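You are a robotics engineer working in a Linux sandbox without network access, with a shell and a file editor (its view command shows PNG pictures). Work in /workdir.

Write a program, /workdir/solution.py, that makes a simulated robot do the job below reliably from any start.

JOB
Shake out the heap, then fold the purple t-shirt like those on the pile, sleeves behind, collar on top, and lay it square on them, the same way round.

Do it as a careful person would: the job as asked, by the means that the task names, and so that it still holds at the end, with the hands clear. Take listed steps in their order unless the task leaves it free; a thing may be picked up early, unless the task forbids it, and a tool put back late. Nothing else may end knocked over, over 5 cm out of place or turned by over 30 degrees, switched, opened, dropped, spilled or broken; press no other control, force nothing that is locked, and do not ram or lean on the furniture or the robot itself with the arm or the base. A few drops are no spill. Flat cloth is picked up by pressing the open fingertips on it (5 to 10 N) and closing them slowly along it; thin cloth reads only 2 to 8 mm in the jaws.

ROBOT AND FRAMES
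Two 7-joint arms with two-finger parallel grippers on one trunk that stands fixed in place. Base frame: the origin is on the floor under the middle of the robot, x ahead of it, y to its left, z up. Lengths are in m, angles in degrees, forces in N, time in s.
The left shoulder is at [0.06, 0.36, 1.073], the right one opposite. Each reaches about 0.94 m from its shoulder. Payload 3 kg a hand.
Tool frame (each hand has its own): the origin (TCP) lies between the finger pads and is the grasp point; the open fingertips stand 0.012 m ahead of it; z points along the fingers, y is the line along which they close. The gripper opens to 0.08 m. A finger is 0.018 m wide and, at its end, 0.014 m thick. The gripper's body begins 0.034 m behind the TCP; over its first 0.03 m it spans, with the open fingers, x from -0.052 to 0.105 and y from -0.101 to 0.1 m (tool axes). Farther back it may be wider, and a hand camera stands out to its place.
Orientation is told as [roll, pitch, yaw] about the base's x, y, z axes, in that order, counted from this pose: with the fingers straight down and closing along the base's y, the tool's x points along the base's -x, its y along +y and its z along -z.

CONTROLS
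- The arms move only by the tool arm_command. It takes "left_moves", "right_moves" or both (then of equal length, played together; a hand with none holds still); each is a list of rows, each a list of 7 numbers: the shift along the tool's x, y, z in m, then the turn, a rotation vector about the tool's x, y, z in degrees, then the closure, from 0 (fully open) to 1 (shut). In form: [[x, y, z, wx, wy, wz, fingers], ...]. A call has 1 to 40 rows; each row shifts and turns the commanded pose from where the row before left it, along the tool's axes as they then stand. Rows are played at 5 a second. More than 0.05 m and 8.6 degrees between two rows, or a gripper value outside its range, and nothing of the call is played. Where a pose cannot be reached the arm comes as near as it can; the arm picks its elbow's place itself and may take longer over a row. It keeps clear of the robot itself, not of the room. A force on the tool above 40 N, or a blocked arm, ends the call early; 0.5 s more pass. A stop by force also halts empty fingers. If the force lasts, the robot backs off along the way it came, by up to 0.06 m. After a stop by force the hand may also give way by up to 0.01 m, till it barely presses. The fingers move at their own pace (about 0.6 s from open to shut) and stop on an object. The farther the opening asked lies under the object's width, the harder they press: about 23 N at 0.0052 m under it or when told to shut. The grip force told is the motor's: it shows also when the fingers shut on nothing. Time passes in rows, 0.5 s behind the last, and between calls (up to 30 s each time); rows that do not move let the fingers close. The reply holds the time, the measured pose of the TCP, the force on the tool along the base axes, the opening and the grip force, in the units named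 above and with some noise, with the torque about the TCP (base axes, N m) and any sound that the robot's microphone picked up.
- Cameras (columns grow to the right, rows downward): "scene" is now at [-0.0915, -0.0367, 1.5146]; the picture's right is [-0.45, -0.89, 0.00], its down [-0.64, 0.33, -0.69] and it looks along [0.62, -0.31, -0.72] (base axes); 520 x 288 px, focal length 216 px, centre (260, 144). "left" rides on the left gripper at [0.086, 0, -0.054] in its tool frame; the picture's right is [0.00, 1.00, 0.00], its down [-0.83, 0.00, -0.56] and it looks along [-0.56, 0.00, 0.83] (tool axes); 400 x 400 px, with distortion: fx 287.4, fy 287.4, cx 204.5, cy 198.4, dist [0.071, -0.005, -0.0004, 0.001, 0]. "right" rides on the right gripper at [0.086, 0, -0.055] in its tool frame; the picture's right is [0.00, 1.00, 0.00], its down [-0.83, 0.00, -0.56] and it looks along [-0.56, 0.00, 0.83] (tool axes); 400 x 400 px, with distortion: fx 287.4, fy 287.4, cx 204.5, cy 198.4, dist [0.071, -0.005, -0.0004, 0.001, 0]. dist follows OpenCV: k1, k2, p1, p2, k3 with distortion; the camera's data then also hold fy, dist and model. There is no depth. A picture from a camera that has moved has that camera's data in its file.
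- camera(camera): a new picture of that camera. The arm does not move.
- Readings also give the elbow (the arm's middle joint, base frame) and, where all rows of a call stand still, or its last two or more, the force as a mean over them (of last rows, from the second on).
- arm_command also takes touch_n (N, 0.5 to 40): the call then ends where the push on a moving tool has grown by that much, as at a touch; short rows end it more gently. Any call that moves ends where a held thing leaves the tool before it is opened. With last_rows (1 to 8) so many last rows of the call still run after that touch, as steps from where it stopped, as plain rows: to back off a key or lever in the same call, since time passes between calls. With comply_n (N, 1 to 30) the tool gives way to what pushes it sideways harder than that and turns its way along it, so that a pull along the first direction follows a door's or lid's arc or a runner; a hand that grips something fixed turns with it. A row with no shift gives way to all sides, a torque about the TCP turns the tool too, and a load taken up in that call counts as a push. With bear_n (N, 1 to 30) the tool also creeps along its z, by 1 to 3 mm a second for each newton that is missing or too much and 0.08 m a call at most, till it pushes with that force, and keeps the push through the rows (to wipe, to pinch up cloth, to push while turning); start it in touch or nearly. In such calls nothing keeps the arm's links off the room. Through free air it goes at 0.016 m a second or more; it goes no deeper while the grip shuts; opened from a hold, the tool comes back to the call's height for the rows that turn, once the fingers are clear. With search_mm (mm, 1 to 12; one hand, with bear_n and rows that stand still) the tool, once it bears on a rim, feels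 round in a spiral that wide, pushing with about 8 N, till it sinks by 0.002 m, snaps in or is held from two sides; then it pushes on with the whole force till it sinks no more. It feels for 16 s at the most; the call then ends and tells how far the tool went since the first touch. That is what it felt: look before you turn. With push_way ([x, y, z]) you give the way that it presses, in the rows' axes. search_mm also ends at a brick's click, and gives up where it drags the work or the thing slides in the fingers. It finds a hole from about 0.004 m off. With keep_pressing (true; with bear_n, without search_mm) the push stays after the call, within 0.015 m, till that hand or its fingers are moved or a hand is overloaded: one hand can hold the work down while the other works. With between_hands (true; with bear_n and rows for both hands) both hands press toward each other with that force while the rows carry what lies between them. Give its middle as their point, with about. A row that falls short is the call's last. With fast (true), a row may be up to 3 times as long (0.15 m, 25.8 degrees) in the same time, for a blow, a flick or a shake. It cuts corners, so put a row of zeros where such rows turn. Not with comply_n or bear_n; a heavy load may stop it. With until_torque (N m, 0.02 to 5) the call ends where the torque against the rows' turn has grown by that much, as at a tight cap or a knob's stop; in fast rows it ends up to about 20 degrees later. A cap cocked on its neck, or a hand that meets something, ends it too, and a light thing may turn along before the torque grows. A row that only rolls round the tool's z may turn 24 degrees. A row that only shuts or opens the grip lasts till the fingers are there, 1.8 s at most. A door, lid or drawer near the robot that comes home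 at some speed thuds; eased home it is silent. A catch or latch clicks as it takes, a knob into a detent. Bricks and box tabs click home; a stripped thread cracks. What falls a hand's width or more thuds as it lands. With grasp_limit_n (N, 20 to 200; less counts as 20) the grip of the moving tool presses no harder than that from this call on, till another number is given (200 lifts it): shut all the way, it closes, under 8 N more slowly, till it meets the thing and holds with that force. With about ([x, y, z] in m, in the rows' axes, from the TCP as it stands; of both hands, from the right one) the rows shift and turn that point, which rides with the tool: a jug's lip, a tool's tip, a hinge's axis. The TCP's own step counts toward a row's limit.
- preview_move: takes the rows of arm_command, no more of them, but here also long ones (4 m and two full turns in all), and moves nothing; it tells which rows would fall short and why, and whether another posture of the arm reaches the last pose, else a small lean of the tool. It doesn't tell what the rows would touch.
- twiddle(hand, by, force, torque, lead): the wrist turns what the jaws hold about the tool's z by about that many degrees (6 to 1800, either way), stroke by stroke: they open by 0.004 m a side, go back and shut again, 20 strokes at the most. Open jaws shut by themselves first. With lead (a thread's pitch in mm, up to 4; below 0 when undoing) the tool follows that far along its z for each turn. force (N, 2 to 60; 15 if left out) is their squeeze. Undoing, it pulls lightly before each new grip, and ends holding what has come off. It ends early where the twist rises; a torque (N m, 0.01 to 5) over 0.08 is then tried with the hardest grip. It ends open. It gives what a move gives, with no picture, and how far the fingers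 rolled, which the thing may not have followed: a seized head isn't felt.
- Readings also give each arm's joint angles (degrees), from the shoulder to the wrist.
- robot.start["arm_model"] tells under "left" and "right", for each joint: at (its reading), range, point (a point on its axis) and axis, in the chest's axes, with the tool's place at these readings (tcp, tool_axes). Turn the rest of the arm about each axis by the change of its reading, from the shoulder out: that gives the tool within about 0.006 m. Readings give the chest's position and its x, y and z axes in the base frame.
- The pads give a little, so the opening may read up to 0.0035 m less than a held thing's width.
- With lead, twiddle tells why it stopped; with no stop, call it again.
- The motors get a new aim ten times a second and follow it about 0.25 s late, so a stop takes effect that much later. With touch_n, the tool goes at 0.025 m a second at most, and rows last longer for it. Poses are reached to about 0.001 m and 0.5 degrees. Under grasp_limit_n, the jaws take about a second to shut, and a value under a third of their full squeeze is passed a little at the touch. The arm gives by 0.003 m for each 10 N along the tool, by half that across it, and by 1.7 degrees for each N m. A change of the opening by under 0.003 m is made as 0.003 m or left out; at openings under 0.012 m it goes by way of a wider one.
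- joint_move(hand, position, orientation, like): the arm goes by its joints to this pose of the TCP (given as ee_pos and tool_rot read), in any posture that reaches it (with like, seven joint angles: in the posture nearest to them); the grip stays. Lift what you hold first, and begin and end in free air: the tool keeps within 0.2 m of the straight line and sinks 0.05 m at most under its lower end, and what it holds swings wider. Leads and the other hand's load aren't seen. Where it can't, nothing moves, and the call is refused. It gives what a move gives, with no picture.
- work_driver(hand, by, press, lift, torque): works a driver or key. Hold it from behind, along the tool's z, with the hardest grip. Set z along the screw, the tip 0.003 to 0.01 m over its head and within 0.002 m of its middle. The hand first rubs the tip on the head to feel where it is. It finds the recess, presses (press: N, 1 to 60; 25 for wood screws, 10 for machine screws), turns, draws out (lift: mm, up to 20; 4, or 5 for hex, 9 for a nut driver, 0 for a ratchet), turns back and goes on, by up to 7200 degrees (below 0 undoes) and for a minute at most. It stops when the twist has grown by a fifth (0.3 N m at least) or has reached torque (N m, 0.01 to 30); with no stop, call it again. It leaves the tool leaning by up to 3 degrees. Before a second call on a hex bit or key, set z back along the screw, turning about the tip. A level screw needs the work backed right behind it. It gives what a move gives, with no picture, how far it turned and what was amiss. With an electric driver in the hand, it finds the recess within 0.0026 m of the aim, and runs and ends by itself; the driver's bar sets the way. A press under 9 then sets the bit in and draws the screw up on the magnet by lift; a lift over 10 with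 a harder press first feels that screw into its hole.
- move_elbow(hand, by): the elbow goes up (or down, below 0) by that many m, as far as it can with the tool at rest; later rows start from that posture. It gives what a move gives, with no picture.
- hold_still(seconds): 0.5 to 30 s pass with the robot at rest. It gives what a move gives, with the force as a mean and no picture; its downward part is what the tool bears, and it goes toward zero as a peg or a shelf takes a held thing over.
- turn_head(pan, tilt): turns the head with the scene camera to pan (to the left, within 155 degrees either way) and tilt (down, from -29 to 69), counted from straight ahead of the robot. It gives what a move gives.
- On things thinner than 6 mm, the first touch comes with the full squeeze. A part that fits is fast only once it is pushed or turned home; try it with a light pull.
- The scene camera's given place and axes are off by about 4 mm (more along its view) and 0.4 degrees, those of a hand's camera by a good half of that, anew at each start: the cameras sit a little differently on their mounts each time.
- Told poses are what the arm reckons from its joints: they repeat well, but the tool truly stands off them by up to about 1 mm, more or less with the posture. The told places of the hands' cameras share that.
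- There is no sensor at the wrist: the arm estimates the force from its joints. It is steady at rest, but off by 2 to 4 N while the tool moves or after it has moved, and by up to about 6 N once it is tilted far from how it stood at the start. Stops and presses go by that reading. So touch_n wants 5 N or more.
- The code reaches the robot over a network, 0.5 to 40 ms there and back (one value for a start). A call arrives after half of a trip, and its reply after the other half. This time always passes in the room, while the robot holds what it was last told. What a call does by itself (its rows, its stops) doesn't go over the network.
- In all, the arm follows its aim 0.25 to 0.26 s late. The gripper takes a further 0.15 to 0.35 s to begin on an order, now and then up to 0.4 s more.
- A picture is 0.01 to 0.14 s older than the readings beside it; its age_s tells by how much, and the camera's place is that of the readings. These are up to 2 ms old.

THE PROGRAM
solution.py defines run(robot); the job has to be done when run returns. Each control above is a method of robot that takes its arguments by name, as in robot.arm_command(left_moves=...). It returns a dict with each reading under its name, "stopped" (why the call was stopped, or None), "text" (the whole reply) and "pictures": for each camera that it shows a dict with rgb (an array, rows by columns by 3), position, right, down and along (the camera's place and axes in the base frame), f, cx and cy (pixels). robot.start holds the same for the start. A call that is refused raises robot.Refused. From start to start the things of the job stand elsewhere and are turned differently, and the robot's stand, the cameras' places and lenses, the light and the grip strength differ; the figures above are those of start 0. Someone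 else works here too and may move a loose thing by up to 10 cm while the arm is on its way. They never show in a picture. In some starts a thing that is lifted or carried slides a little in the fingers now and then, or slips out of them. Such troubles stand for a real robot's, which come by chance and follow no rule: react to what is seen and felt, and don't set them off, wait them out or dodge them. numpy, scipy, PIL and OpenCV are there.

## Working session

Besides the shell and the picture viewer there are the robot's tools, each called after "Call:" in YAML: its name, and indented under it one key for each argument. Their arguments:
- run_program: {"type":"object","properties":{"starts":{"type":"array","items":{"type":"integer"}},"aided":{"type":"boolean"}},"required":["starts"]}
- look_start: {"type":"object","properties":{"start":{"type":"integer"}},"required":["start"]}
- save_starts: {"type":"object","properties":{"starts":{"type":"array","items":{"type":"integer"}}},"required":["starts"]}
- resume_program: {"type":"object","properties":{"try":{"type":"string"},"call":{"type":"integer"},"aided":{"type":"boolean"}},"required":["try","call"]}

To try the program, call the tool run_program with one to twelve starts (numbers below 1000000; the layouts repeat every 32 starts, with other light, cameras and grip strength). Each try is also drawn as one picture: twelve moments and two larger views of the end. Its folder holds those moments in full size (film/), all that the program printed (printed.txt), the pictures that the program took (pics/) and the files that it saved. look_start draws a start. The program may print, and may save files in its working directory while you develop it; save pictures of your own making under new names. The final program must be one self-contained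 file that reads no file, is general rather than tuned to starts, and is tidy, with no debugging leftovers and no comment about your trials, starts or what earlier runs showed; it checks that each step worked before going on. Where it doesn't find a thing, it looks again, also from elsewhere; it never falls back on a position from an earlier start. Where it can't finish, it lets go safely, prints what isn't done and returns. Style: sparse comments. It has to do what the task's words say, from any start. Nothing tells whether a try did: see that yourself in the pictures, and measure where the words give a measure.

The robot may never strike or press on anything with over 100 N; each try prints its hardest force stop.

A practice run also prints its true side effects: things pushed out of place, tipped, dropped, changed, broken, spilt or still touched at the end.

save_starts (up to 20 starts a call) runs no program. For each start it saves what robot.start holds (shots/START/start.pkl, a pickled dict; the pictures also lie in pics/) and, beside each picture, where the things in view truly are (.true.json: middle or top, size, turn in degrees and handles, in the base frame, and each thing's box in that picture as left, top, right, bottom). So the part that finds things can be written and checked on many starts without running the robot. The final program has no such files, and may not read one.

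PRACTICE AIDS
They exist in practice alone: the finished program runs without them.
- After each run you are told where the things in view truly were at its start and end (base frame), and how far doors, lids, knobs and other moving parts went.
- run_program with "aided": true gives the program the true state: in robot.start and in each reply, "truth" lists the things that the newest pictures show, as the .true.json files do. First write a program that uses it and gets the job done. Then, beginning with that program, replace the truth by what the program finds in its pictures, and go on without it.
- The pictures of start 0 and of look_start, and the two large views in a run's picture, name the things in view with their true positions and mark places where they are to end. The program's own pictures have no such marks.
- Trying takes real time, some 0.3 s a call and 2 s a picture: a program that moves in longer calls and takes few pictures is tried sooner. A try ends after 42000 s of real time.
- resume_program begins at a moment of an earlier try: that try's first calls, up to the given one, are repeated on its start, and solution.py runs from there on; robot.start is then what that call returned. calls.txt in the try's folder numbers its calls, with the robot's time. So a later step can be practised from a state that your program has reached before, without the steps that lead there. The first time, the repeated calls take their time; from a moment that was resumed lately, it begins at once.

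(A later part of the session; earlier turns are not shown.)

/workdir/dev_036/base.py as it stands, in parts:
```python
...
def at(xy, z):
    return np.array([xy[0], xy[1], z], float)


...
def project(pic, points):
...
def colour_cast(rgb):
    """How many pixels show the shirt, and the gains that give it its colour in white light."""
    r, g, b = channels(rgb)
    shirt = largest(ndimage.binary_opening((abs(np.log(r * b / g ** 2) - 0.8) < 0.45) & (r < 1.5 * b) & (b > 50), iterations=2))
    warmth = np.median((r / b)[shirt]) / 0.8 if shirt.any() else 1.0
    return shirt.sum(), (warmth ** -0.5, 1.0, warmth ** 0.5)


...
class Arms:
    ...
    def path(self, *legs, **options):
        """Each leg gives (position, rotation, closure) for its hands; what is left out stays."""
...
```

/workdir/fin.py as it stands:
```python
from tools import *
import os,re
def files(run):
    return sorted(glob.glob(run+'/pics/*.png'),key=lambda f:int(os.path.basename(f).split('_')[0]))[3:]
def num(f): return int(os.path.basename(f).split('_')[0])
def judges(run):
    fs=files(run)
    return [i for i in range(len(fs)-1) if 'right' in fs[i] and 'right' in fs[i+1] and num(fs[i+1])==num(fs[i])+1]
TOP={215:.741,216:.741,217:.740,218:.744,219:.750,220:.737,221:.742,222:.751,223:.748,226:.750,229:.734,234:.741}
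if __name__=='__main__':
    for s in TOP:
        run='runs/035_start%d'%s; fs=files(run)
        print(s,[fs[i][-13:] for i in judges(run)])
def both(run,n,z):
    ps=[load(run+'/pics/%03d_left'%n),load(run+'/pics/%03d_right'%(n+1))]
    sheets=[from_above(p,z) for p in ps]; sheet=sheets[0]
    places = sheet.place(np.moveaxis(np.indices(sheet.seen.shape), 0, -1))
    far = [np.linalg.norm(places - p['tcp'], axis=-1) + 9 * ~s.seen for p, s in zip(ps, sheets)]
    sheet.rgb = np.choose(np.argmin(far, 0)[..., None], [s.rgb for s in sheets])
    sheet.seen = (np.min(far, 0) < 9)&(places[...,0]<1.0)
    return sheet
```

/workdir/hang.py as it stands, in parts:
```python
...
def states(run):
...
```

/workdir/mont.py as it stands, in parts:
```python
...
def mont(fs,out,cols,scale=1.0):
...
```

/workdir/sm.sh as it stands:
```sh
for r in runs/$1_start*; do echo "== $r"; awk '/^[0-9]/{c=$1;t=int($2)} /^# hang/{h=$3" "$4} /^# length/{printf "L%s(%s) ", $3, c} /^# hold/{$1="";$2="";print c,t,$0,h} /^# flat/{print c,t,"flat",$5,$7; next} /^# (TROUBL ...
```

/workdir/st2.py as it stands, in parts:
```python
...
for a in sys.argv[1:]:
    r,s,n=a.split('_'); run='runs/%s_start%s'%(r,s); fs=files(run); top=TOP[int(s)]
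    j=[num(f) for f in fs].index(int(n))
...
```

View /workdir/runs/036_start218/film.png

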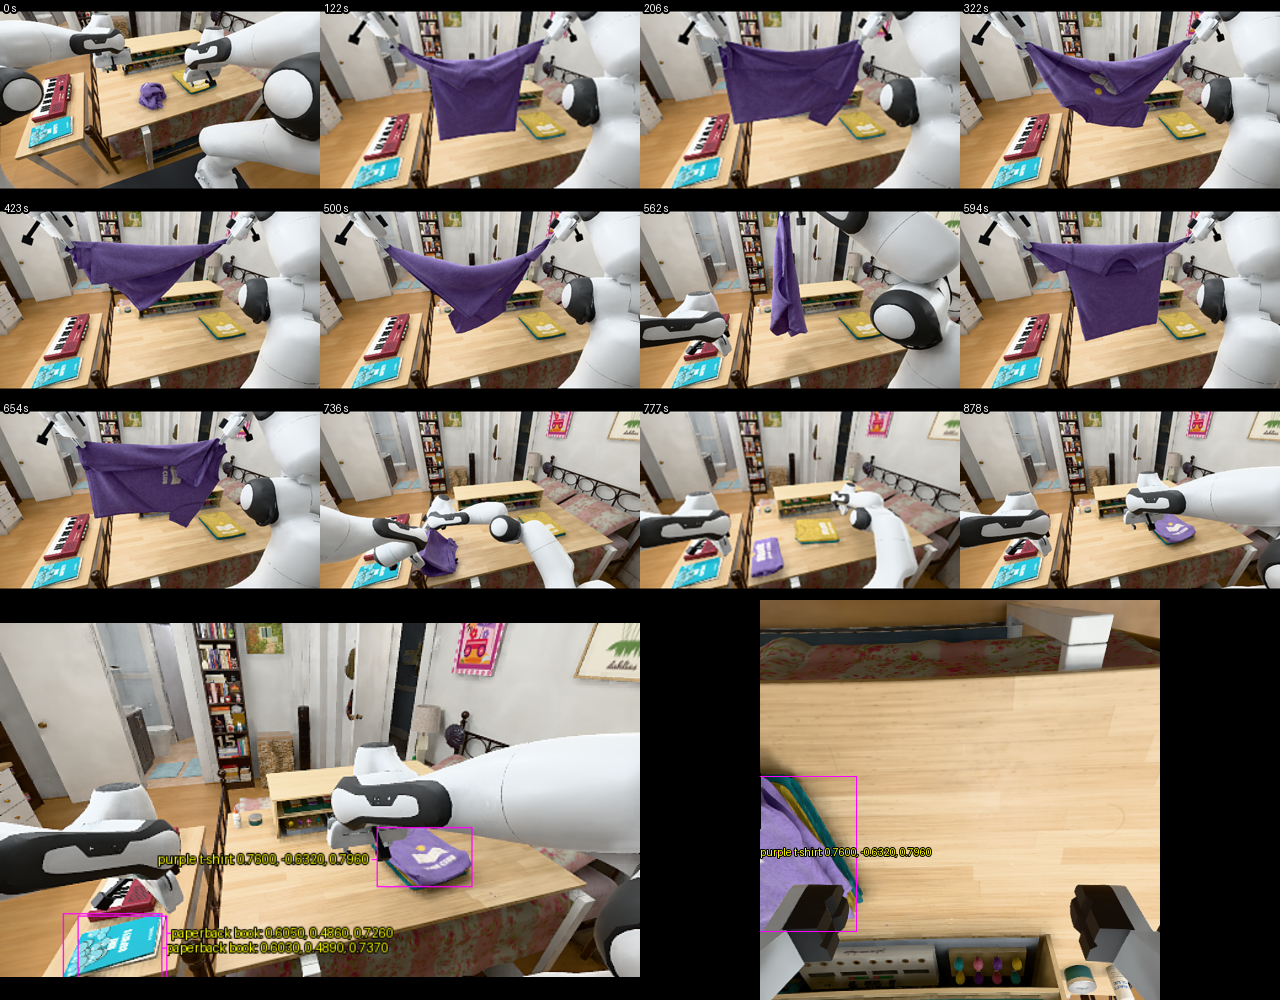

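```bash
cd /workdir && bash sm.sh 036 | cut -c1-135
```

```text
== runs/036_start10
L0.342(18) L0.784(25) 37 71   [hem,far cuff] 0.7424 0.0318
49 91   None 0.6174 0.0699
L0.782(57) 72 130   [hem,far cuff] 0.7876 0.0313
81 154   [hem,shoulder] 0.58 0.0279
86 163 flat [0.0033,0.0114,0.0427] 0
97 183 flat [0.0031,0.021,0.0272] 1982
109 205 flat [0.0042,0.0242,0.0273] 0
117 221 # box ([0.5889,-0.2965],-1.5) [0.271,0.6919]
127 240 # box ([0.6002,-0.2241],-5.6) [0.2785,0.322]
138 257 # box ([0.6326,0.0457],-6.2) [0.2717,0.1945]
138 257 # berth ([0.6218,-0.0513],-6.0) 0 ([0.598,-0.2509],84.0)
168 327 # box ([0.6328,0.046],-6.1) [0.2717,0.1953]
176 346 # judge [-0.0031,0.0033,-0.0029,0.0073] 0.0084 4.337 -0.0057
== runs/036_start146
L0.478(18) L0.678(25) 37 69   [far cuff,side] 0.6687 0.0514
51 89   [cuff,cuff] 0.6885 0.0159
65 109   [hem,far cuff] 0.7973 0.0064
76 132   [hem,shoulder] 0.615 0.0128
81 143 flat [0.0024,0.0128,0.0402] 3055
93 166 flat [0.0025,0.0172,0.0217] 0
101 184 # box ([0.5765,-0.3249],-5.4) [0.2756,0.6813]
112 204 # box ([0.5739,-0.2525],-7.3) [0.2803,0.3319]
123 223 # TROUBLE the packet has a pleat
L0.434(130) L0.754(137) 149 272   [far shoulder,hem] 0.7155 0.0252
L0.796(157) 171 311   [hem,far cuff] 0.8 0.013
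182 331   [hem,shoulder] 0.6108 0.0133
188 343 flat [0.0025,0.0159,0.0427] 3108
200 366 flat [0.0025,0.0225,0.0278] 0
208 386 # box ([0.5739,-0.3279],-6.2) [0.2686,0.6832]
219 407 # box ([0.5649,-0.2453],-8.0) [0.269,0.312]
230 426 # box ([0.6061,0.019],-10.1) [0.2631,0.2109]
230 426 # berth ([0.5951,-0.0869],-6.5) 2 ([0.5626,-0.2854],81.5)
260 495 # box ([0.6059,0.0191],-10.0) [0.2626,0.2112]
269 515 # judge [-0.0458,0.0445,0.0351,-0.0558] 0.014 1.375 -0.0098
269 515 # TROUBLE the shirt does not lie neatly on the pile
L0.404(310) L0.704(317) 330 657   [twist,twist] 0.7506 0.0196
L0.728(338) 351 696   [twist,twist] 0.7711 0.0371
L0.782(359) 372 735   [far shoulder,hem] 0.7507 0.0329
L0.69(382) 396 777   [hem,far shoulder] 0.7817 0.0135
L0.666(405) 418 815   [hem,far cuff] 0.7628 0.0261
429 839   [hem,shoulder] 0.6122 0.0223
434 849 flat [0.003,0.0109,0.0353] 0
446 872 flat [0.0039,0.0201,0.0269] 1802
459 898 flat [0.0041,0.0208,0.025] 0
467 915 # box ([0.5702,-0.3267],-4.8) [0.2709,0.6786]
477 933 # box ([0.5796,-0.255],-8.5) [0.2772,0.3145]
488 951 # box ([0.6117,-0.0407],-11.3) [0.271,0.2087]
488 951 # berth ([0.5957,-0.1457],-10.5) 8 ([0.5301,-0.3361],71.5)
517 1021 # box ([0.611,-0.0412],-11.3) [0.2706,0.2091]
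525 1040 # judge [0.0015,0.0346,-0.0054,-0.0504] 0.0051 2.048 -0.0128
525 1040 # TROUBLE the shirt does not lie neatly on the pile
== runs/036_start215
L0.372(18) L0.806(25) 40 73   [twist,twist] 0.7821 0.0297
L0.732(48) 60 107   [far cuff,hem] 0.7718 0.0406
73 128   [cuff,cuff] 0.6312 0.0376
87 149   [hem,far cuff] 0.7881 0.0054
98 174   [hem,shoulder] 0.62 0.0147
103 184 flat [0.0014,0.009,0.0296] 0
115 208 flat [0.0033,0.0148,0.0205] 1314
127 230 flat [0.0041,0.0128,0.0155] 0
135 247 # box ([0.6146,-0.2579],2.7) [0.2716,0.6748]
146 269 # box ([0.602,-0.188],0.0) [0.272,0.332]
156 285 # box ([0.6005,0.0621],-5.2) [0.2779,0.1999]
156 285 # berth ([0.6006,-0.044],0.0) 2 ([0.5909,-0.2449],88.0)
186 355 # box ([0.6005,0.0617],-5.2) [0.2778,0.2008]
194 374 # judge [-0.0057,0.0139,-0.003,-0.005] 0.0078 -0.0442 -0.0104
== runs/036_start218
L0.444(17) L0.748(24) 32 71   [twist,twist] 0.6961 0.0273
L0.732(40) 50 106   [far cuff,hem] 0.7732 0.0161
60 123   [cuff,cuff] 0.702 0.0169
70 142   [hem,far cuff] 0.7676 0.011
80 161   [hem,shoulder] 0.62 0.0209
85 172 flat [0.0025,0.0106,0.042] 0
96 194 flat [0.0032,0.0217,0.0281] 1346
108 217 flat [0.0038,0.0166,0.0205] 0
116 234 # box ([0.6076,-0.2562],1.9) [0.2699,0.6809]
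128 259 # box ([0.602,-0.176],0.0) [0.284,0.312]
138 275 # TROUBLE the packet has a pleat
L0.41(146) L0.734(153) 166 323   [far cuff,hem] 0.783 0.0224
176 342   [cuff,cuff] 0.7051 0.0146
186 359   [hem,far cuff] 0.7728 0.0191
190 367 # TROUBLE the shirt is not in view
L0.282(200) L0.73(207) 217 423   [twist,twist] 0.6939 0.02
224 438 # TROUBLE stopped in row 9 (right hand): the force on the tool passed its limit at 356 N (the readings are from 
L0.78(226) 234 455   [far cuff,hem] 0.7135 0.0245
247 480   [cuff,cuff] 0.6205 0.0247
259 500   [hem,far cuff] 0.7666 0.0245
263 509 # TROUBLE the shirt is not in view
L0.534(279) L0.674(287) 297 576   [side,far cuff] 0.7246 0.0235
309 594   [cuff,cuff] 0.7091 0.0228
319 611   [hem,far cuff] 0.7638 0.0059
329 629   [hem,shoulder] 0.62 0.0217
335 641 flat [0.0033,0.0121,0.0319] 0
347 663 flat [0.0032,0.0175,0.0231] 900
362 691 flat [0.0055,0.0156,0.0183] 0
370 707 # box ([0.6051,-0.2563],2.8) [0.2809,0.6798]
380 725 # box ([0.622,-0.18],0.0) [0.3,0.324]
390 742 # box ([0.6175,0.0621],5.6) [0.2937,0.1978]
390 742 # berth ([0.6298,-0.0378],4.3) 8 ([0.615,-0.2386],86.3)
420 811 # box ([0.6177,0.0619],5.7) [0.2935,0.1992]
428 830 # judge [0.0107,-0.0026,0.0042,0.0126] 0.0178 1.428 0.0118
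428 830 # TROUBLE the shirt does not lie neatly on the pile
== runs/036_start220
L0.374(17) L0.69(24) 36 69   None 0.6913 0.0729
L0.686(44) 59 115   [hem,neck] 0.7524 0.0232
68 137 # TROUBLE stopped in row 12 (right hand): the held thing left the tool; the commanded pose is now the measured on
L0.35(77) L0.784(84) 92 190   [far cuff,side] 0.6754 0.043
102 210   [cuff,cuff] 0.6053 0.0283
117 231   [hem,far cuff] 0.791 0.0071
127 253   [hem,shoulder] 0.6038 0.0154
134 266 flat [0.0028,0.0167,0.0414] 3093
145 287 flat [0.003,0.0242,0.0294] 0
153 304 # box ([0.5857,-0.274],-3.2) [0.2681,0.6862]
164 326 # box ([0.5888,-0.2027],-11.0) [0.2718,0.3291]
174 344 # box ([0.6271,0.0643],-10.8) [0.2788,0.1988]
174 344 # berth ([0.6067,-0.0335],-11.1) 0 ([0.5649,-0.2301],78.9)
206 419 # box ([0.6272,0.0644],-10.9) [0.2787,0.1993]
214 440 # judge [-0.0155,0.0032,0.0051,0.0063] 0.0033 -1.067 -0.0185
== runs/036_start226
L0.526(18) L0.77(25) 33 70   [far shoulder,hem] 0.679 0.0269
L0.73(42) 54 107   [far cuff,hem] 0.7766 0.0212
66 127   [cuff,cuff] 0.6695 0.0125
80 147   [hem,far cuff] 0.8 0.0014
90 165   [hem,shoulder] 0.62 0.0104
95 175 flat [0.0024,0.014,0.0427] 0
108 202 flat [0.0023,0.0242,0.0303] 1561
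119 223 flat [0.0027,0.0182,0.0219] 0
128 240 # box ([0.584,-0.3085],-0.9) [0.2813,0.6809]
140 260 # box ([0.583,-0.241],-2.0) [0.2811,0.3477]
150 277 # TROUBLE the packet has a pleat
L0.266(157) L0.434(164) L0.718(171) 183 345   [twist,twist] 0.717 0.0418
L0.712(192) 202 380   [cuff,cuff] 0.722 0.0293
214 399   [hem,far cuff] 0.7978 0.0127
224 418   [hem,shoulder] 0.6192 0.0145
230 429 flat [0.0027,0.0153,0.0427] 0
241 450 flat [0.0035,0.0275,0.0321] 1472
253 472 flat [0.0024,0.0243,0.0287] 0
261 489 # box ([0.5828,-0.3081],-0.8) [0.2827,0.6858]
272 510 # box ([0.581,-0.2528],-4.3) [0.2896,0.3473]
283 527 # box ([0.6044,0.0305],-3.2) [0.2871,0.2217]
283 527 # berth ([0.5956,-0.0813],-2.5) 5 ([0.5669,-0.2805],82.5)
310 588 # box ([0.6041,0.0304],-3.2) [0.2876,0.2215]
318 607 # judge [-0.0028,-0.002,0.0062,0.0081] 0.0044 1.294 0.0021
== runs/036_start229
L0.456(18) L0.704(25) 35 71   [twist,twist] 0.6868 0.0351
L0.718(43) 55 107   [hem,far cuff] 0.8 0.0161
65 127   [hem,shoulder] 0.6122 0.0134
70 137 flat [0.0033,0.0176,0.0408] 3071
84 164 flat [0.0031,0.0213,0.0267] 0
98 191 flat [0.0037,0.023,0.0279] 1251
109 214 flat [0.0025,0.0172,0.0229] 0
117 231 # box ([0.5749,-0.2656],-0.6) [0.2797,0.682]
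128 255 # box ([0.5785,-0.1968],-4.8) [0.2785,0.3367]
138 270 # box ([0.5992,0.0728],-10.8) [0.2845,0.2112]
138 270 # berth ([0.5874,-0.0401],-6.6) 0 ([0.5613,-0.2394],83.4)
171 344 # box ([0.5994,0.0707],-8.7) [0.2851,0.2117]
179 363 # judge [-0.0004,0.0041,0.0038,0.0033] 0.0073 5.599 0.0184
== runs/036_start235
L0.324(17) L0.75(24) 37 67   [far shoulder,hem] 0.7347 0.0088
L0.766(45) 59 107   [hem,far cuff] 0.7967 0.017
68 128   [hem,shoulder] 0.58 0.0241
73 138 flat [0.0071,0.0436,0.0646] 0
84 158 flat [0.0033,0.0136,0.0182] 1073
96 181 flat [0.0024,0.0171,0.0203] 0
104 199 # box ([0.5957,-0.2493],1.1) [0.2703,0.6787]
115 219 # box ([0.6001,-0.1895],-3.9) [0.2821,0.3331]
126 237 # box ([0.6137,0.0702],-5.2) [0.2834,0.2055]
126 237 # berth ([0.6031,-0.0355],-7.5) 0 ([0.5738,-0.2344],82.5)
155 306 # box ([0.614,0.0697],-4.8) [0.2837,0.2065]
164 327 # judge [-0.0071,-0.0019,-0.0024,0.0041] 0.0097 -2.819 -0.0044
== runs/036_start236
L0.35(18) L0.556(25) L0.814(32) 46 87   [hem,far cuff] 0.8 0.0191
56 107   [hem,shoulder] 0.615 0.0161
62 120 flat [0.0056,0.0125,0.0212] 3085
73 140 flat [0.003,0.017,0.0213] 0
81 158 # box ([0.6045,-0.2592],8.0) [0.2761,0.6766]
92 180 # box ([0.5949,-0.1792],3.9) [0.2708,0.3136]
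103 199 # box ([0.5787,0.052],1.6) [0.2795,0.2106]
103 199 # berth ([0.5821,-0.0551],2.5) 5 ([0.571,-0.2561],87.5)
136 278 # box ([0.5777,0.0518],1.7) [0.281,0.2106]
144 298 # judge [-0.0089,0.0132,0.0028,0.0038] 0.0095 0.7494 -0.0038
== runs/036_start237
L0.472(21) L0.776(29) 43 81   [far cuff,hem] 0.7652 0.0148
53 98   [cuff,cuff] 0.6814 0.0321
65 118   [hem,far cuff] 0.798 0.0039
75 137   [hem,shoulder] 0.6178 0.0118
80 147 flat [0.0049,0.0192,0.0338] 3018
91 168 flat [0.0036,0.0154,0.0199] 0
99 186 # box ([0.6141,-0.2603],5.2) [0.2805,0.6806]
110 208 # box ([0.6062,-0.1871],1.9) [0.2816,0.3402]
121 226 # box ([0.5968,0.0566],3.3) [0.2925,0.1957]
121 226 # berth ([0.6089,-0.0446],5.3) 8 ([0.5975,-0.2456],87.3)
151 297 # box ([0.5969,0.0562],3.3) [0.2925,0.1954]
159 316 # judge [0.0058,-0.0062,-0.0002,0.011] 0.0045 1.25 -0.0086
== runs/036_start238
L0.434(21) L0.766(28) 44 81   [hem,far cuff] 0.7949 0.0222
54 100   [hem,shoulder] 0.62 0.0104
60 112 flat [0.0044,0.0188,0.0261] 0
73 136 flat [0.005,0.0132,0.0174] 1030
86 160 flat [0.0042,0.0205,0.0227] 0
94 178 # box ([0.6236,-0.2658],7.8) [0.2803,0.6802]
106 203 # box ([0.6018,-0.198],7.1) [0.2813,0.3399]
116 218 # box ([0.579,0.05],0.0) [0.27,0.208]
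116 218 # berth ([0.5784,-0.0535],-0.8) 1 ([0.5692,-0.2544],88.2)
149 295 # box ([0.579,0.051],0.0) [0.27,0.206]
157 313 # judge [-0.0017,0.0091,-0.0004,-0.0037] 0.0084 2.306 0.0054
== runs/036_start41
L0.314(18) L0.62(25) L0.66(33) 41 84   [hem,neck] 0.6732 0.0466
L0.718(49) 57 117   [far shoulder,hem] 0.7532 0.0171
L0.772(66) 76 151   [cuff,cuff] 0.7332 0.0269
88 170   [hem,far cuff] 0.8 0.0164
99 193   [hem,shoulder] 0.6164 0.0115
104 204 flat [0.0021,0.0186,0.0408] 3157
115 225 flat [0.0029,0.0234,0.0268] 0
123 243 # box ([0.5846,-0.2894],-3.8) [0.2661,0.6865]
133 262 # box ([0.5792,-0.2089],-4.4) [0.2703,0.3344]
144 281 # box ([0.6013,0.0571],-4.6) [0.2674,0.2014]
144 281 # berth ([0.5885,-0.0409],-5.8) 0 ([0.5652,-0.2406],84.2)
177 359 # box ([0.6014,0.0574],-4.8) [0.2676,0.2013]
185 380 # judge [-0.0135,0.004,0.006,0.0093] 0.0047 1.362 -0.011
```

```bash
cd /workdir && python3 db.py 036
```

```text
Traceback (most recent call last):
  File "/workdir/db.py", line 13, in <module>
    sh=both(run,num(n[0]['file']),n[0]['top']+.025); m=cloth(sh); rr,cc=np.argwhere(m).mean(0).astype(int)
                                                       ~~~~~^^^^
  File "<string>", line 51, in cloth
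tools.Trouble: the shirt is not in view
```

View /workdir/pics/m.png

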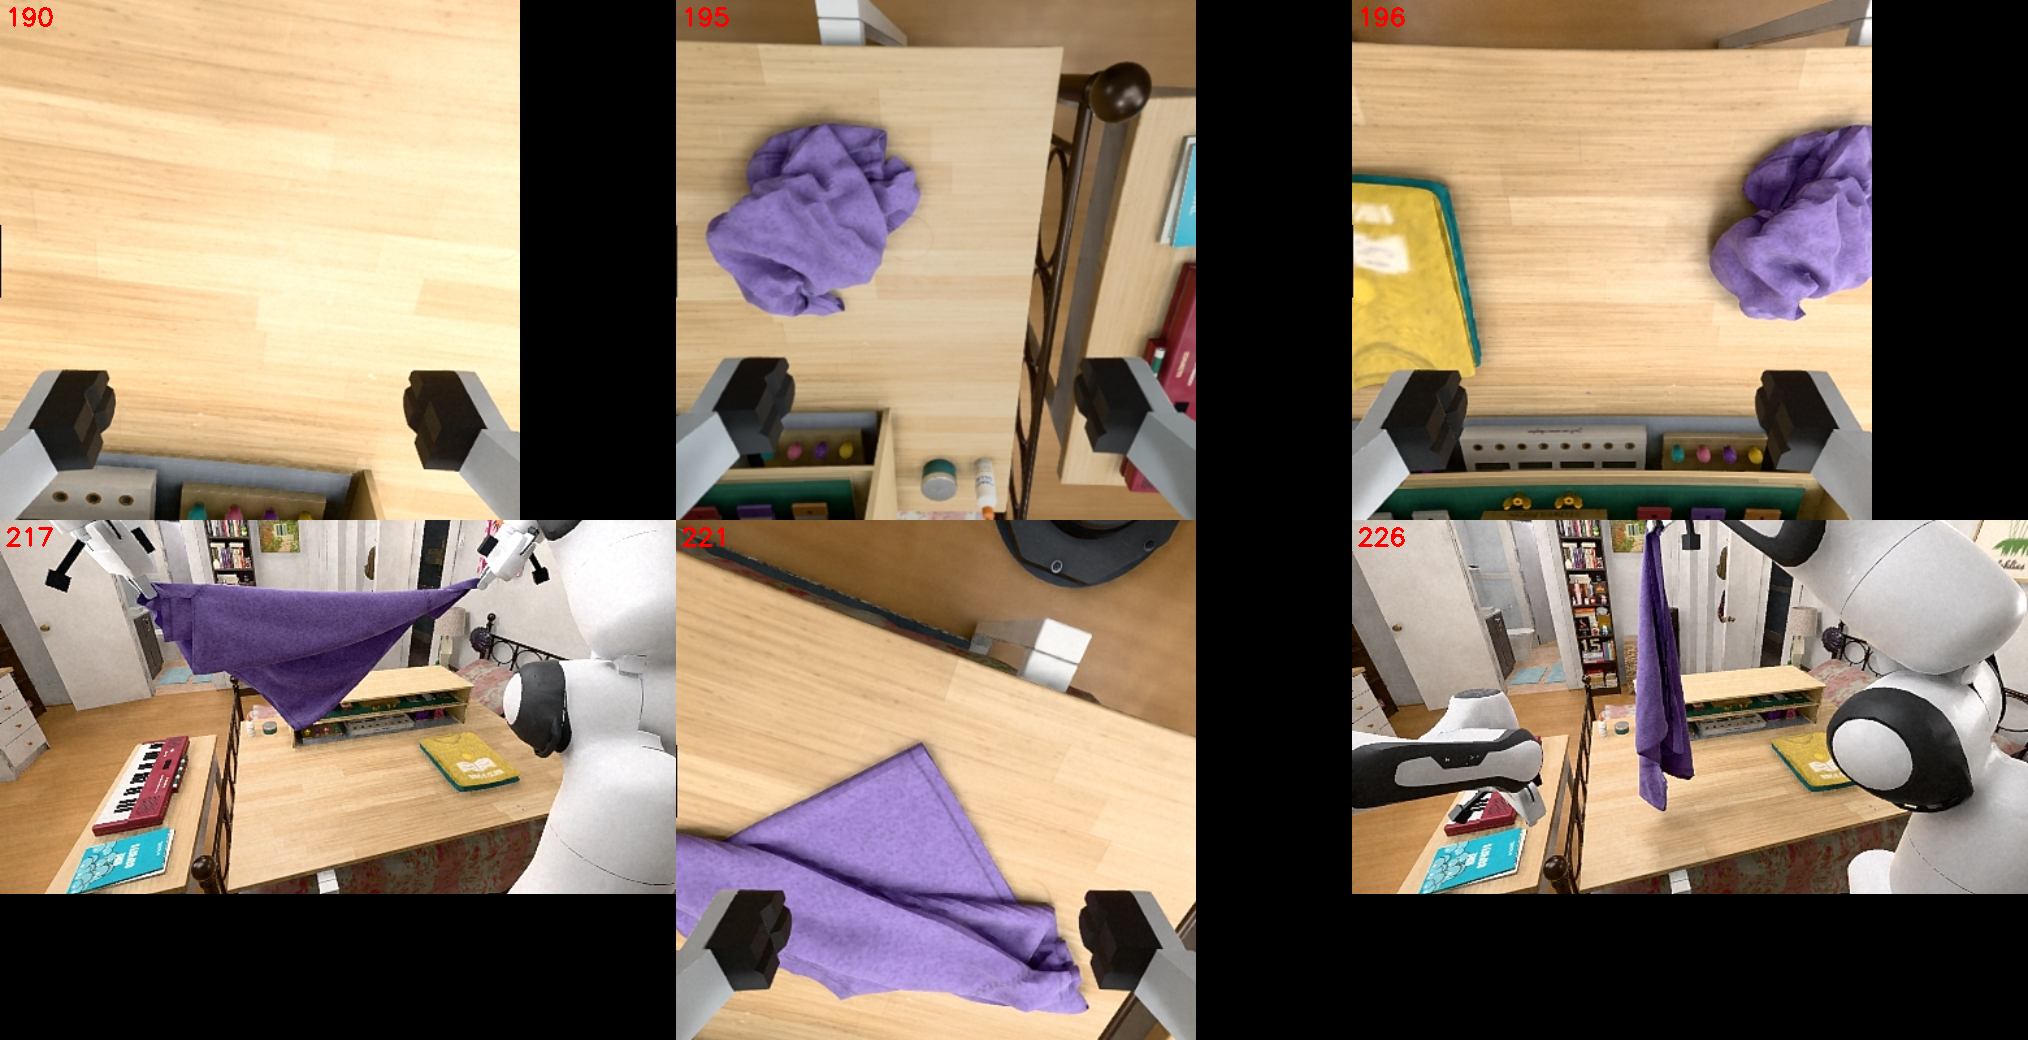

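```bash
cd /workdir && cat >> tools.py <<'EOF'
_load=load; _CAST={}
def load(f,w=0.08):
    import os
    p=_load(f,w); key=(os.path.dirname(f),f.replace('.png','').split('_')[-1])
    if key not in _CAST:
        fs=sorted(glob.glob('%s/*_%s.png'%key))[:14]
        _CAST[key]=max([(1500,(1.,1.,1.))]+[colour_cast(cv2.imread(g)[...,::-1].copy()) for g in fs])[1]
    p['rgb']=np.minimum(p['rgb']*np.array(_CAST[key])+.5,255).astype(np.uint8); return p
EOF
python3 db.py 036
```

```text
036_start10 132 [[2.8, 2.8, 2.8], [4.7, 4.0, 4.0]] [-0,-18,-66] [-2,-33,65] [0,1,64]
036_start146 117 [[3.5, 3.5, 3.5], [5.9, 4.3, 4.3]] [0,-18,-67] [0,-30,63] [-0,1,63]
036_start146 224 [[3.9, 3.9, 3.9], [3.5, 3.5, 3.5]] [0,-18,-69] [-1,-30,62] [0,2,61]
036_start146 482 [[5.1, 5.1, 5.1], [6.6, 6.2, 6.2]] [-0,-18,-69] [-0,-30,61] [-0,2,61]
036_start215 151 [[6.5, 6.1, 6.1], [4.1, 2.0, 2.0]] [-0,-18,-60] [0,-30,70] [-0,2,70]
036_start218 133 [[4.9, 4.6, 4.6], [4.3, 4.1, 4.1]] [-0,-18,-60] [0,-30,70] [-0,1,70]
036_start218 385 [[4.9, 4.6, 4.6], [6.7, 4.6, 4.3]] [0,-18,-58] [-1,-32,72] [0,2,72]
036_start220 169 [[3.5, 3.2, 3.2], [3.0, 3.0, 3.0]] [-0,-18,-71] [-7,-42,64] [0,2,59]
036_start226 145 [[4.9, 4.9, 4.9], [4.3, 4.1, 4.1]] [-0,-18,-62] [-0,-30,68] [0,2,68]
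036_start226 278 [[3.5, 3.2, 3.2], [3.5, 3.5, 3.5]] [0,-18,-64] [-0,-30,67] [0,2,66]
036_start229 133 [[3.7, 3.6, 3.6], [2.8, 2.6, 2.6]] [-0,-18,-65] [-1,-32,65] [-0,2,65]
036_start235 120 [[3.7, 3.3, 3.3], [3.0, 2.6, 2.6]] [0,-18,-65] [-4,-37,68] [-0,2,65]
036_start236 97 [[4.2, 4.2, 4.2], [3.5, 3.5, 3.5]] [0,-18,-56] [-0,-30,74] [0,2,74]
036_start237 115 [[3.2, 3.2, 3.2], [3.5, 3.5, 3.5]] [0,-18,-57] [-0,-30,72] [-0,2,73]
036_start238 111 [[3.7, 3.7, 3.7], [3.7, 3.7, 3.7]] [0,-18,-55] [0,-30,75] [0,2,75]
036_start41 138 [[3.5, 3.5, 3.5], [4.3, 4.3, 4.3]] [-0,-18,-65] [-0,-30,65] [-0,2,65]
```

View /workdir/pics/m.png

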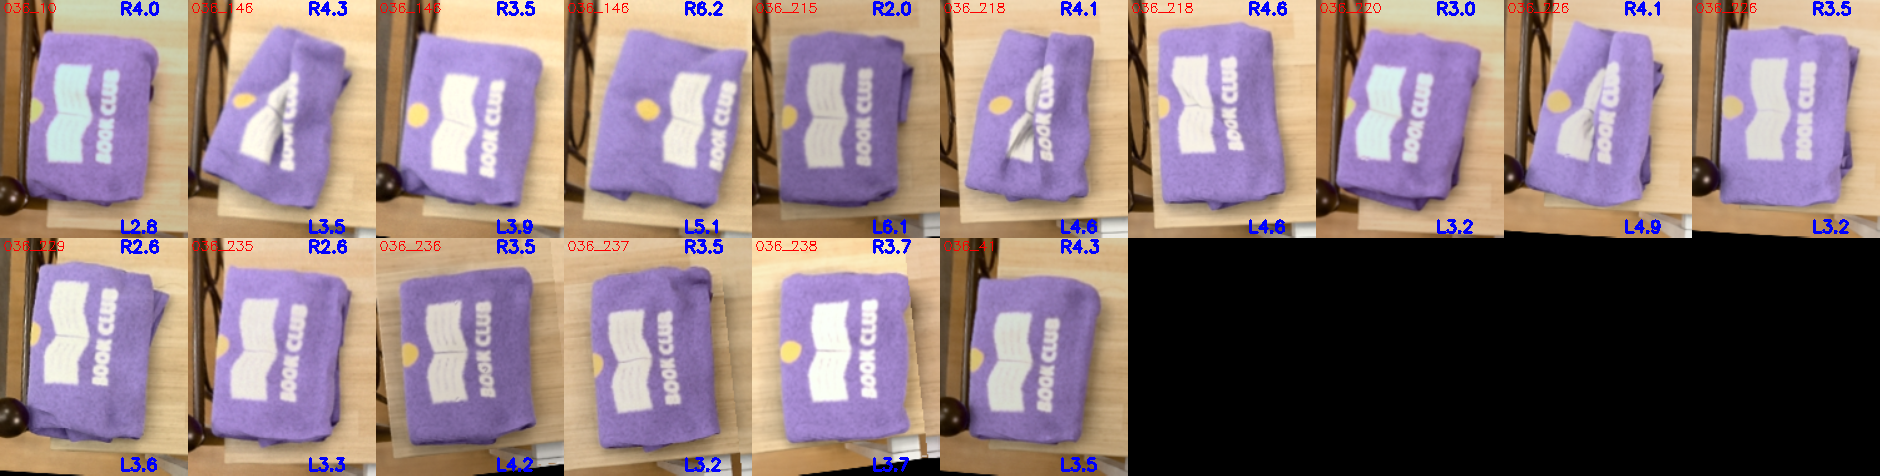

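```bash
cd /workdir; for d in 026 027 028 029 032 033 035; do echo "== $d"; awk '/def double_back/,/self.release/' dev_$d/job.py | grep -v '#D$' | grep -v '"""' | cut -c1-170; done; grep -n "def abreast" -A6 dev_029/job.py | cut -c1-170
```

```text
== 026
    def double_back(self):
        sheet = self.overview(0.12, 0.5, 0.012, 35)
        fold, held = self.take_end(sheet, self.measure(sheet, [0.28, 0.35], 0.04), -1, 0.011)
        along = max(fold.local([self.table.place([0.16, -0.06]), [0.73, 0.19]])[:, 1])
        self.path(self.lift(), self.abreast(fold, held, -0.04, 0.12), self.abreast(fold, held, along, 0.235, 30, ease=0.5))
        self.check(*HANDS)
        collar = self.glance(fold)[0]
        collar = np.clip(collar, along + 0.19, along + 0.29)
        self.path(self.abreast(fold, held * [1, 0], collar - 0.14, 0.17), self.abreast(fold, held * [1, -1], collar - 0.022, 0.045, 22))
        self.check(*HANDS)
        self.release(*HANDS)
== 027
    def double_back(self):
        sheet = self.overview(0.12, 0.5, 0.012, 35)
        fold, held = self.take_end(sheet, self.measure(sheet, [0.28, 0.335], 0.04), -1, 0.011)
        along = max(fold.local([self.table.place([0.16, -0.06]), [0.73, 0.19]])[:, 1])
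        self.path(self.lift(), self.abreast(fold, held, -0.04, 0.11), self.abreast(fold, held, along, 0.195, 30, ease=0.5))
        self.check(*HANDS)
        collar = self.glance(fold)[0]
        collar = np.clip(collar, along + 0.16, along + 0.29)
        self.path(self.abreast(fold, held * [1, 0], collar - 0.14, 0.145), self.abreast(fold, held * [1, -1], collar - 0.03, 0.045, 22))
        self.check(*HANDS)
        self.release(*HANDS)
== 028
    def double_back(self):
        sheet = self.overview(0.12, 0.5, 0.012, 35)
        fold, held = self.take_end(sheet, self.measure(sheet, [0.28, 0.33], 0.04), -1, 0.011)
        along = max(fold.local([self.table.place([0.16, -0.06]), [0.73, 0.19]])[:, 1])
        self.path(self.lift(), self.abreast(fold, held, -0.04, 0.11), self.abreast(fold, held, along, 0.195, 30, ease=0.5))
        self.check(*HANDS)
        collar = self.glance(fold)[0]
        collar = np.clip(collar, along + 0.16, along + 0.29)
        self.path(self.abreast(fold, held * [1, 0], collar - 0.14, 0.145), self.abreast(fold, held * [1, -1], collar - 0.03, 0.045, 22))
        self.check(*HANDS)
        self.release(*HANDS)
== 029
    def double_back(self):
        sheet = self.overview(0.12, 0.5, 0.012, 35)
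        fold, held = self.take_end(sheet, self.measure(sheet, [0.28, 0.33], 0.04), -1, 0.011)
        along = max(fold.local([self.table.place([0.16, -0.06]), [0.73, 0.19]])[:, 1])
        self.path(self.lift(), self.abreast(fold, held, -0.04, 0.11), self.abreast(fold, held, along, 0.195, 30, ease=0.5))
        self.check(*HANDS)
        collar = self.glance(fold)[0]
        collar = np.clip(collar, along + 0.16, along + 0.29)
        self.path(self.abreast(fold, held * [1, 0], collar - 0.14, 0.145), self.abreast(fold, held * [1, -1], collar - 0.03, 0.045, 22))
        self.check(*HANDS)
        self.release(*HANDS)
== 032
    def double_back(self):
        sheet = self.overview(0.12, 0.5, 0.012, 35)
        fold, held = self.take_end(sheet, self.measure(sheet, [0.28, 0.33], 0.04), -1, 0.011)
        along = max(fold.local([self.table.place([0.16, -0.06]), [0.73, 0.19]])[:, 1])
        self.path(self.lift(), self.abreast(fold, held, -0.04, 0.11), self.abreast(fold, held, along, 0.195, 30, ease=0.5))
        self.check(*HANDS)
        # The hands roll with the cloth and come down flatly, so that it lands without a pleat.
        self.path(*[self.abreast(fold, held * [1, mirror], along + run, height, 14, 16)
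                    for run, height, mirror in ((0.06, 0.14, 0), (0.135, 0.09, -0.5), (0.187, 0.042, -1))])
        self.check(*HANDS)
        self.release(*HANDS)
== 033
    def double_back(self):
        sheet = self.overview(0.12, 0.5, 0.012, 35)
        fold, held = self.take_end(sheet, self.measure(sheet, [0.28, 0.33], 0.04), -1, 0.011)
        along = max(fold.local([self.table.place([0.16, -0.06]), [0.73, 0.19]])[:, 1])
        self.path(self.lift(), self.abreast(fold, held, -0.04, 0.11, 21, -5), self.abreast(fold, held, along, 0.195, 24, -6, ease=0.5))
        self.check(*HANDS)
        # The hands roll with the cloth and come down flatly, so that it lands without a pleat.
        self.path(*[self.abreast(fold, held * [1, mirror], along + run, height, 10, 12)
                    for run, height, mirror in ((0.06, 0.14, 0), (0.135, 0.09, -0.5), (0.187, 0.042, -1))])
        self.check(*HANDS)
        self.release(*HANDS)
== 035
    def double_back(self):
        sheet = self.overview(0.12, 0.5, 0.012, 35)
        fold, held = self.take_end(sheet, self.measure(sheet, [0.28, 0.33], 0.04), -1, 0.011)
        along = max(fold.local([self.table.place([0.16, -0.06]), [0.73, 0.19]])[:, 1])
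        self.path(self.lift(), self.abreast(fold, held, -0.04, 0.11, 21, -5), self.abreast(fold, held, along, 0.195, 24, -6, ease=0.5))
        self.check(*HANDS)
        # The hands roll with the cloth and come down flatly, so that it lands without a pleat.
        self.path(*[self.abreast(fold, held * [1, mirror], along + run, height, 10, 12)
                    for run, height, mirror in ((0.06, 0.14, 0), (0.135, 0.09, -0.5), (0.187, 0.042, -1))])
        self.check(*HANDS)
        self.release(*HANDS)
514:    def abreast(self, frame, held, along, height, tilt=26, **pace):
515-        """Both hands across the strip, the left one at its near edge."""
516-        poses = {h: self.pose(h, at(frame.place(place + [0, along]), self.top + height), frame.heading + 5 - 65 * SIDE[h], tilt)
517-                 for h, place in zip(HANDS, held)}
518-        return {h: (p - TIP * at(R[:, 2], 0), R) for h, (p, R) in poses.items()} | {"speed": 0.16, "ease": 0.2} | pace
519-
520-    def glance(self, frame, back=0.1):
```

```bash
cd /workdir && cat > t45.py <<'EOF'
from hang import *
ims=[]
for a in sys.argv[1:]:
    r,s,k=a.split('_'); S=[x for x in states('runs/%s_start%s'%(r,s)) if 'double_back' in x['where'] and 'scene' in x['file']][2*int(k):2*int(k)+2]
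    for x in S:
        p=load(x['file']); c=project(p,at((x['l']+x['r'])/2,x['top']+0.08)).astype(int)
        im=cv2.resize(p['rgb'][c[1]-42:c[1]+38,c[0]-40:c[0]+40,::-1],None,fx=4,fy=4,interpolation=cv2.INTER_CUBIC); im=np.clip(im*1.4,0,255).astype(np.uint8)
        cv2.putText(im,a,(3,14),0,0.5,(0,0,255),1); ims.append(im)
mont(ims,'pics/m.png',6,1)
EOF
python3 t45.py 036_146_0 036_218_0 036_226_0 036_146_2 036_41_0 036_218_1 036_235_0 036_236_0 036_238_0
```

```text
(no output)
```

View /workdir/pics/m.png

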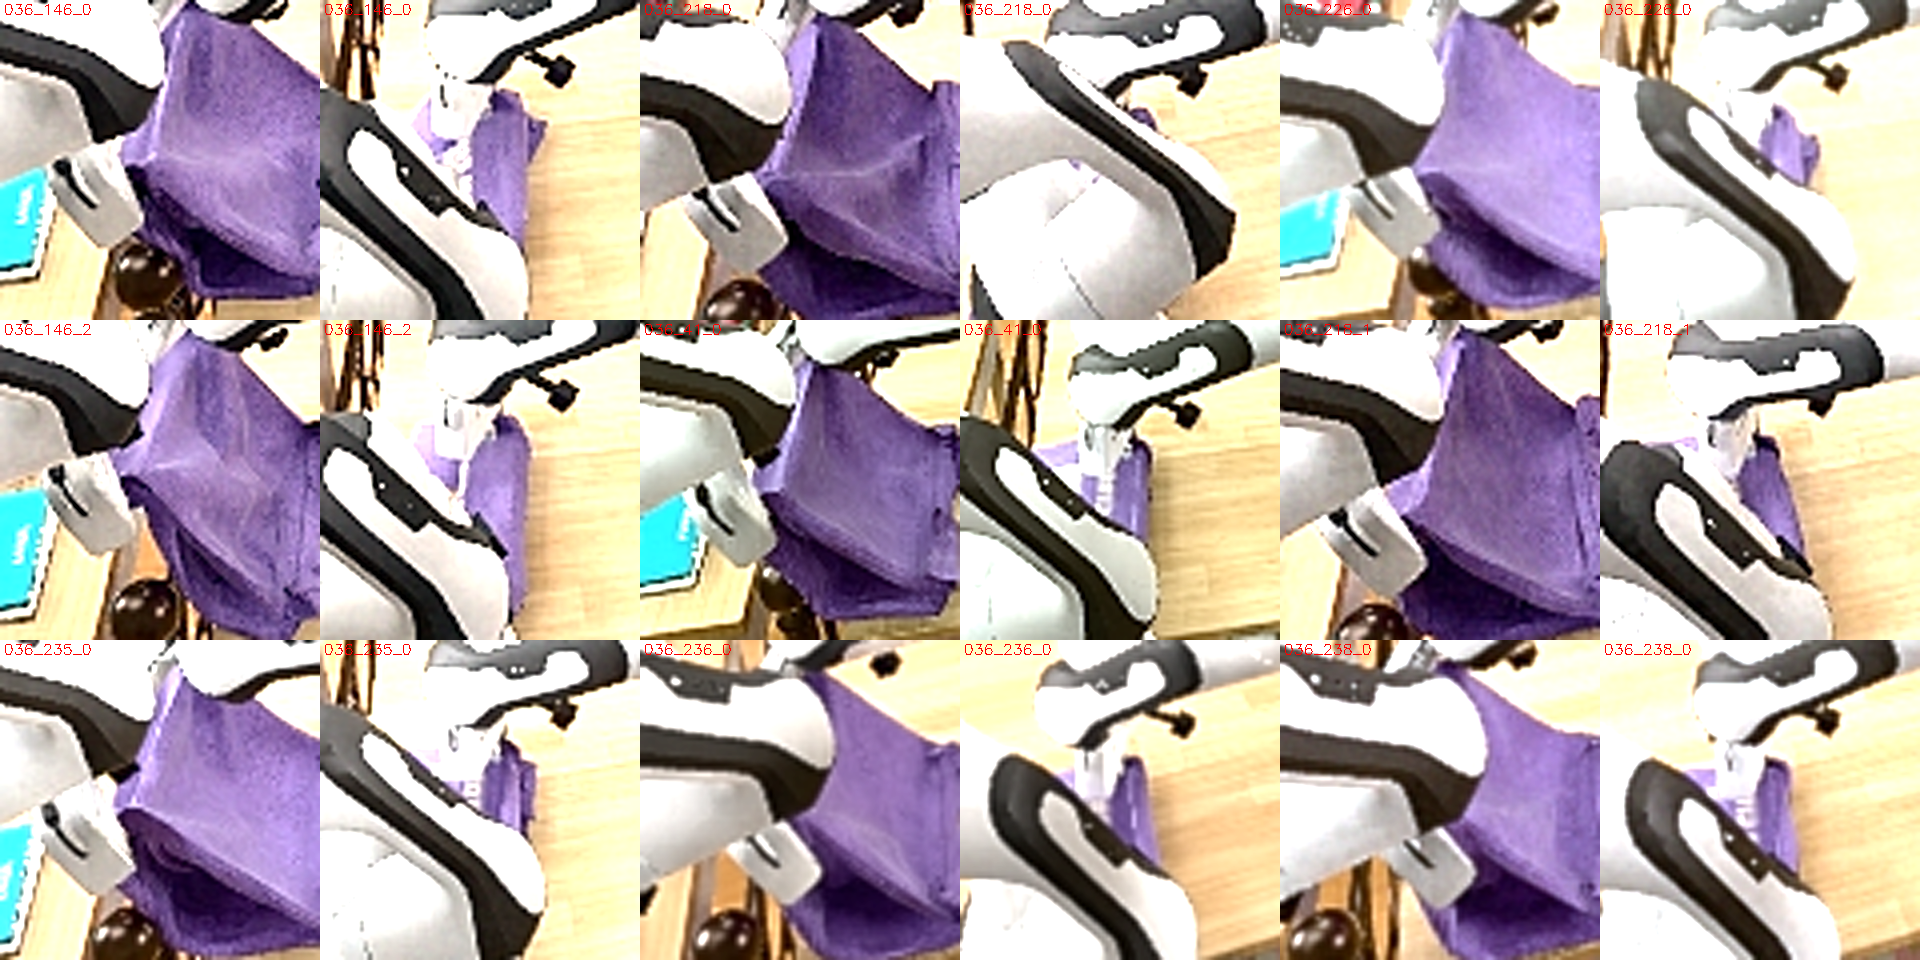

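```bash
cd /workdir && ls runs | cut -c1-3 | uniq -c | tr '\n' ' '; python3 db.py 026 027 028 029 032 033 | cut -c1-130
```

```text
      1 002       1 004       4 005       1 006      12 007       6 008       2 009       6 010      12 011       6 012       3 013       4 014       1 015       4 016       2 017       6 018       1 019       1 020       1 021       1 022       1 023       6 024       1 025       6 026       6 027       6 028      12 029      12 032      12 033      12 034      12 035      12 036 026_start46 147 [[3.8, 3.8, 3.8], [2.2, 2.2, 2.2]] [-0,-30,-55] [0,-30,75] [0,-22,75]
026_start61 148 [[3.4, 2.9, 2.9], [4.0, 4.0, 4.0]] [-0,-30,-71] [-0,-30,59] [0,-22,59]
027_start84 154 [[4.2, 4.0, 4.0], [3.4, 3.4, 3.4]] [-0,-29,-64] [-2,-34,67] [-0,-22,66]
027_start87 151 [[4.2, 3.4, 3.4], [3.4, 3.4, 3.4]] [-0,-30,-58] [-0,-30,72] [0,-22,72]
028_start101 214 [[4.0, 4.0, 4.0], [7.2, 4.7, 4.7]] [-0,-30,-63] [-0,-30,67] [-0,-23,67]
028_start106 246 [[4.0, 3.8, 3.8], [2.5, 2.3, 2.3]] [-0,-30,-64] [0,-30,65] [0,-22,66]
028_start121 137 [[7.4, 4.3, 4.4], [3.5, 3.3, 3.4]] [-1,-30,-68] [0,-30,61] [0,-22,62]
029_start128 167 [[5.1, 4.3, 4.7], [8.2, 4.3, 4.7]] [-0,-30,-65] [-0,-30,65] [-0,-22,65]
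029_start132 151 [[3.4, 3.4, 3.4], [3.7, 3.6, 3.6]] [0,-30,-60] [0,-30,70] [0,-22,70]
029_start134 155 [[5.5, 4.9, 4.9], [4.0, 4.0, 4.0]] [0,-30,-62] [0,-30,69] [-0,-22,68]
029_start136 138 [[4.0, 3.8, 3.8], [3.6, 3.6, 3.6]] [0,-30,-61] [-0,-30,70] [-0,-22,70]
029_start139 164 [[5.4, 4.4, 4.4], [4.8, 4.4, 4.4]] [-0,-30,-59] [-0,-30,71] [0,-22,71]
029_start141 129 [[4.3, 3.8, 3.8], [2.8, 2.6, 2.8]] [-0,-30,-59] [0,-30,71] [-0,-23,71]
029_start143 315 [[4.6, 4.3, 4.3], [3.2, 2.9, 2.9]] [0,-30,-73] [0,-30,56] [0,-22,57]
029_start146 253 [[7.0, 6.6, 7.0], [2.3, 2.3, 2.3]] [-0,-30,-69] [0,-30,61] [0,-22,61]
029_start149 314 [[4.2, 4.1, 4.1], [2.5, 2.4, 2.4]] [0,-30,-61] [0,-30,69] [-0,-22,69]
029_start150 225 [[3.6, 3.6, 3.6], [8.3, 3.9, 3.9]] [0,-30,-68] [-0,-30,62] [-0,-22,62]
029_start152 150 [[4.0, 4.0, 4.0], [5.4, 3.2, 3.2]] [0,-30,-67] [0,-30,62] [0,-22,63]
032_start161 103 [[3.4, 3.1, 3.1], [4.4, 3.9, 3.9]] [-0,-30,-61] [-0,-30,69] [0,2,70]
032_start162 217 [[4.2, 4.2, 4.2], [3.6, 3.4, 3.4]] [0,-30,-63] [0,-30,67] [-0,2,67]
032_start163 173 [[4.1, 3.8, 3.8], [3.0, 2.7, 2.7]] [-0,-30,-69] [0,-30,61] [-0,1,62]
032_start165 133 [[5.0, 4.6, 4.6], [5.9, 5.4, 5.6]] [0,-30,-65] [0,-30,65] [-0,2,65]
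032_start167 128 [[4.2, 3.9, 3.9], [2.7, 2.4, 2.4]] [-0,-30,-60] [-0,-30,70] [0,2,70]
032_start169 130 [[3.9, 3.9, 3.9], [3.3, 3.3, 3.3]] [-0,-30,-66] [-3,-34,65] [0,2,64]
032_start170 144 [[4.7, 4.7, 4.7], [1.9, 1.9, 1.9]] [0,-30,-66] [-3,-34,66] [0,2,64]
032_start172 93 [[4.2, 4.0, 4.0], [3.5, 3.4, 3.4]] [-0,-30,-58] [-0,-30,72] [0,2,72]
032_start174 111 [[4.3, 4.0, 4.0], [3.2, 3.0, 3.0]] [-0,-30,-54] [-0,-30,76] [0,2,76]
032_start179 120 [[8.1, 3.6, 3.6], [3.8, 3.7, 3.7]] [0,-30,-58] [-0,-30,72] [0,2,72]
032_start180 123 [[8.3, 6.6, 6.3], [4.3, 4.0, 4.0]] [-0,-30,-56] [-0,-30,74] [0,2,74]
033_start192 138 [[3.9, 3.9, 3.9], [3.5, 3.5, 3.5]] [0,-18,-69] [-1,-31,62] [-0,2,62]
033_start196 155 [[3.9, 3.9, 3.9], [2.9, 2.7, 2.7]] [0,-18,-60] [-5,-37,73] [0,2,70]
033_start198 156 [[4.0, 4.0, 4.0], [2.9, 2.9, 2.9]] [-0,-18,-66] [-0,-30,64] [0,2,64]
033_start200 135 [[3.8, 3.8, 3.8], [6.0, 5.3, 5.3]] [-0,-18,-60] [0,-30,70] [-0,2,70]
033_start203 114 [[4.6, 4.3, 4.4], [3.2, 3.2, 3.2]] [-0,-18,-64] [-4,-36,68] [0,2,66]
033_start205 159 [[4.3, 3.9, 3.9], [2.7, 2.7, 2.7]] [-0,-18,-58] [0,-30,72] [-0,2,72]
033_start207 102 [[6.2, 4.3, 4.3], [3.5, 3.5, 3.5]] [0,-18,-68] [-0,-30,62] [0,2,62]
033_start208 129 [[3.6, 3.4, 3.6], [4.4, 4.2, 4.0]] [0,-17,-67] [-4,-36,65] [0,2,63]
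033_start209 94 [[5.2, 4.3, 4.3], [3.8, 3.5, 3.5]] [0,-18,-67] [-0,-30,63] [-0,1,63]
033_start210 173 [[3.5, 3.5, 3.5], [2.9, 2.8, 2.8]] [0,-18,-68] [0,-30,62] [0,1,62]
033_start213 157 [[4.2, 3.9, 3.9], [2.3, 2.1, 2.1]] [-0,-18,-63] [-0,-30,67] [0,2,67]
033_start214 134 [[4.1, 3.8, 3.8], [3.5, 3.5, 3.5]] [-0,-18,-69] [-0,-30,62] [0,2,61]
```

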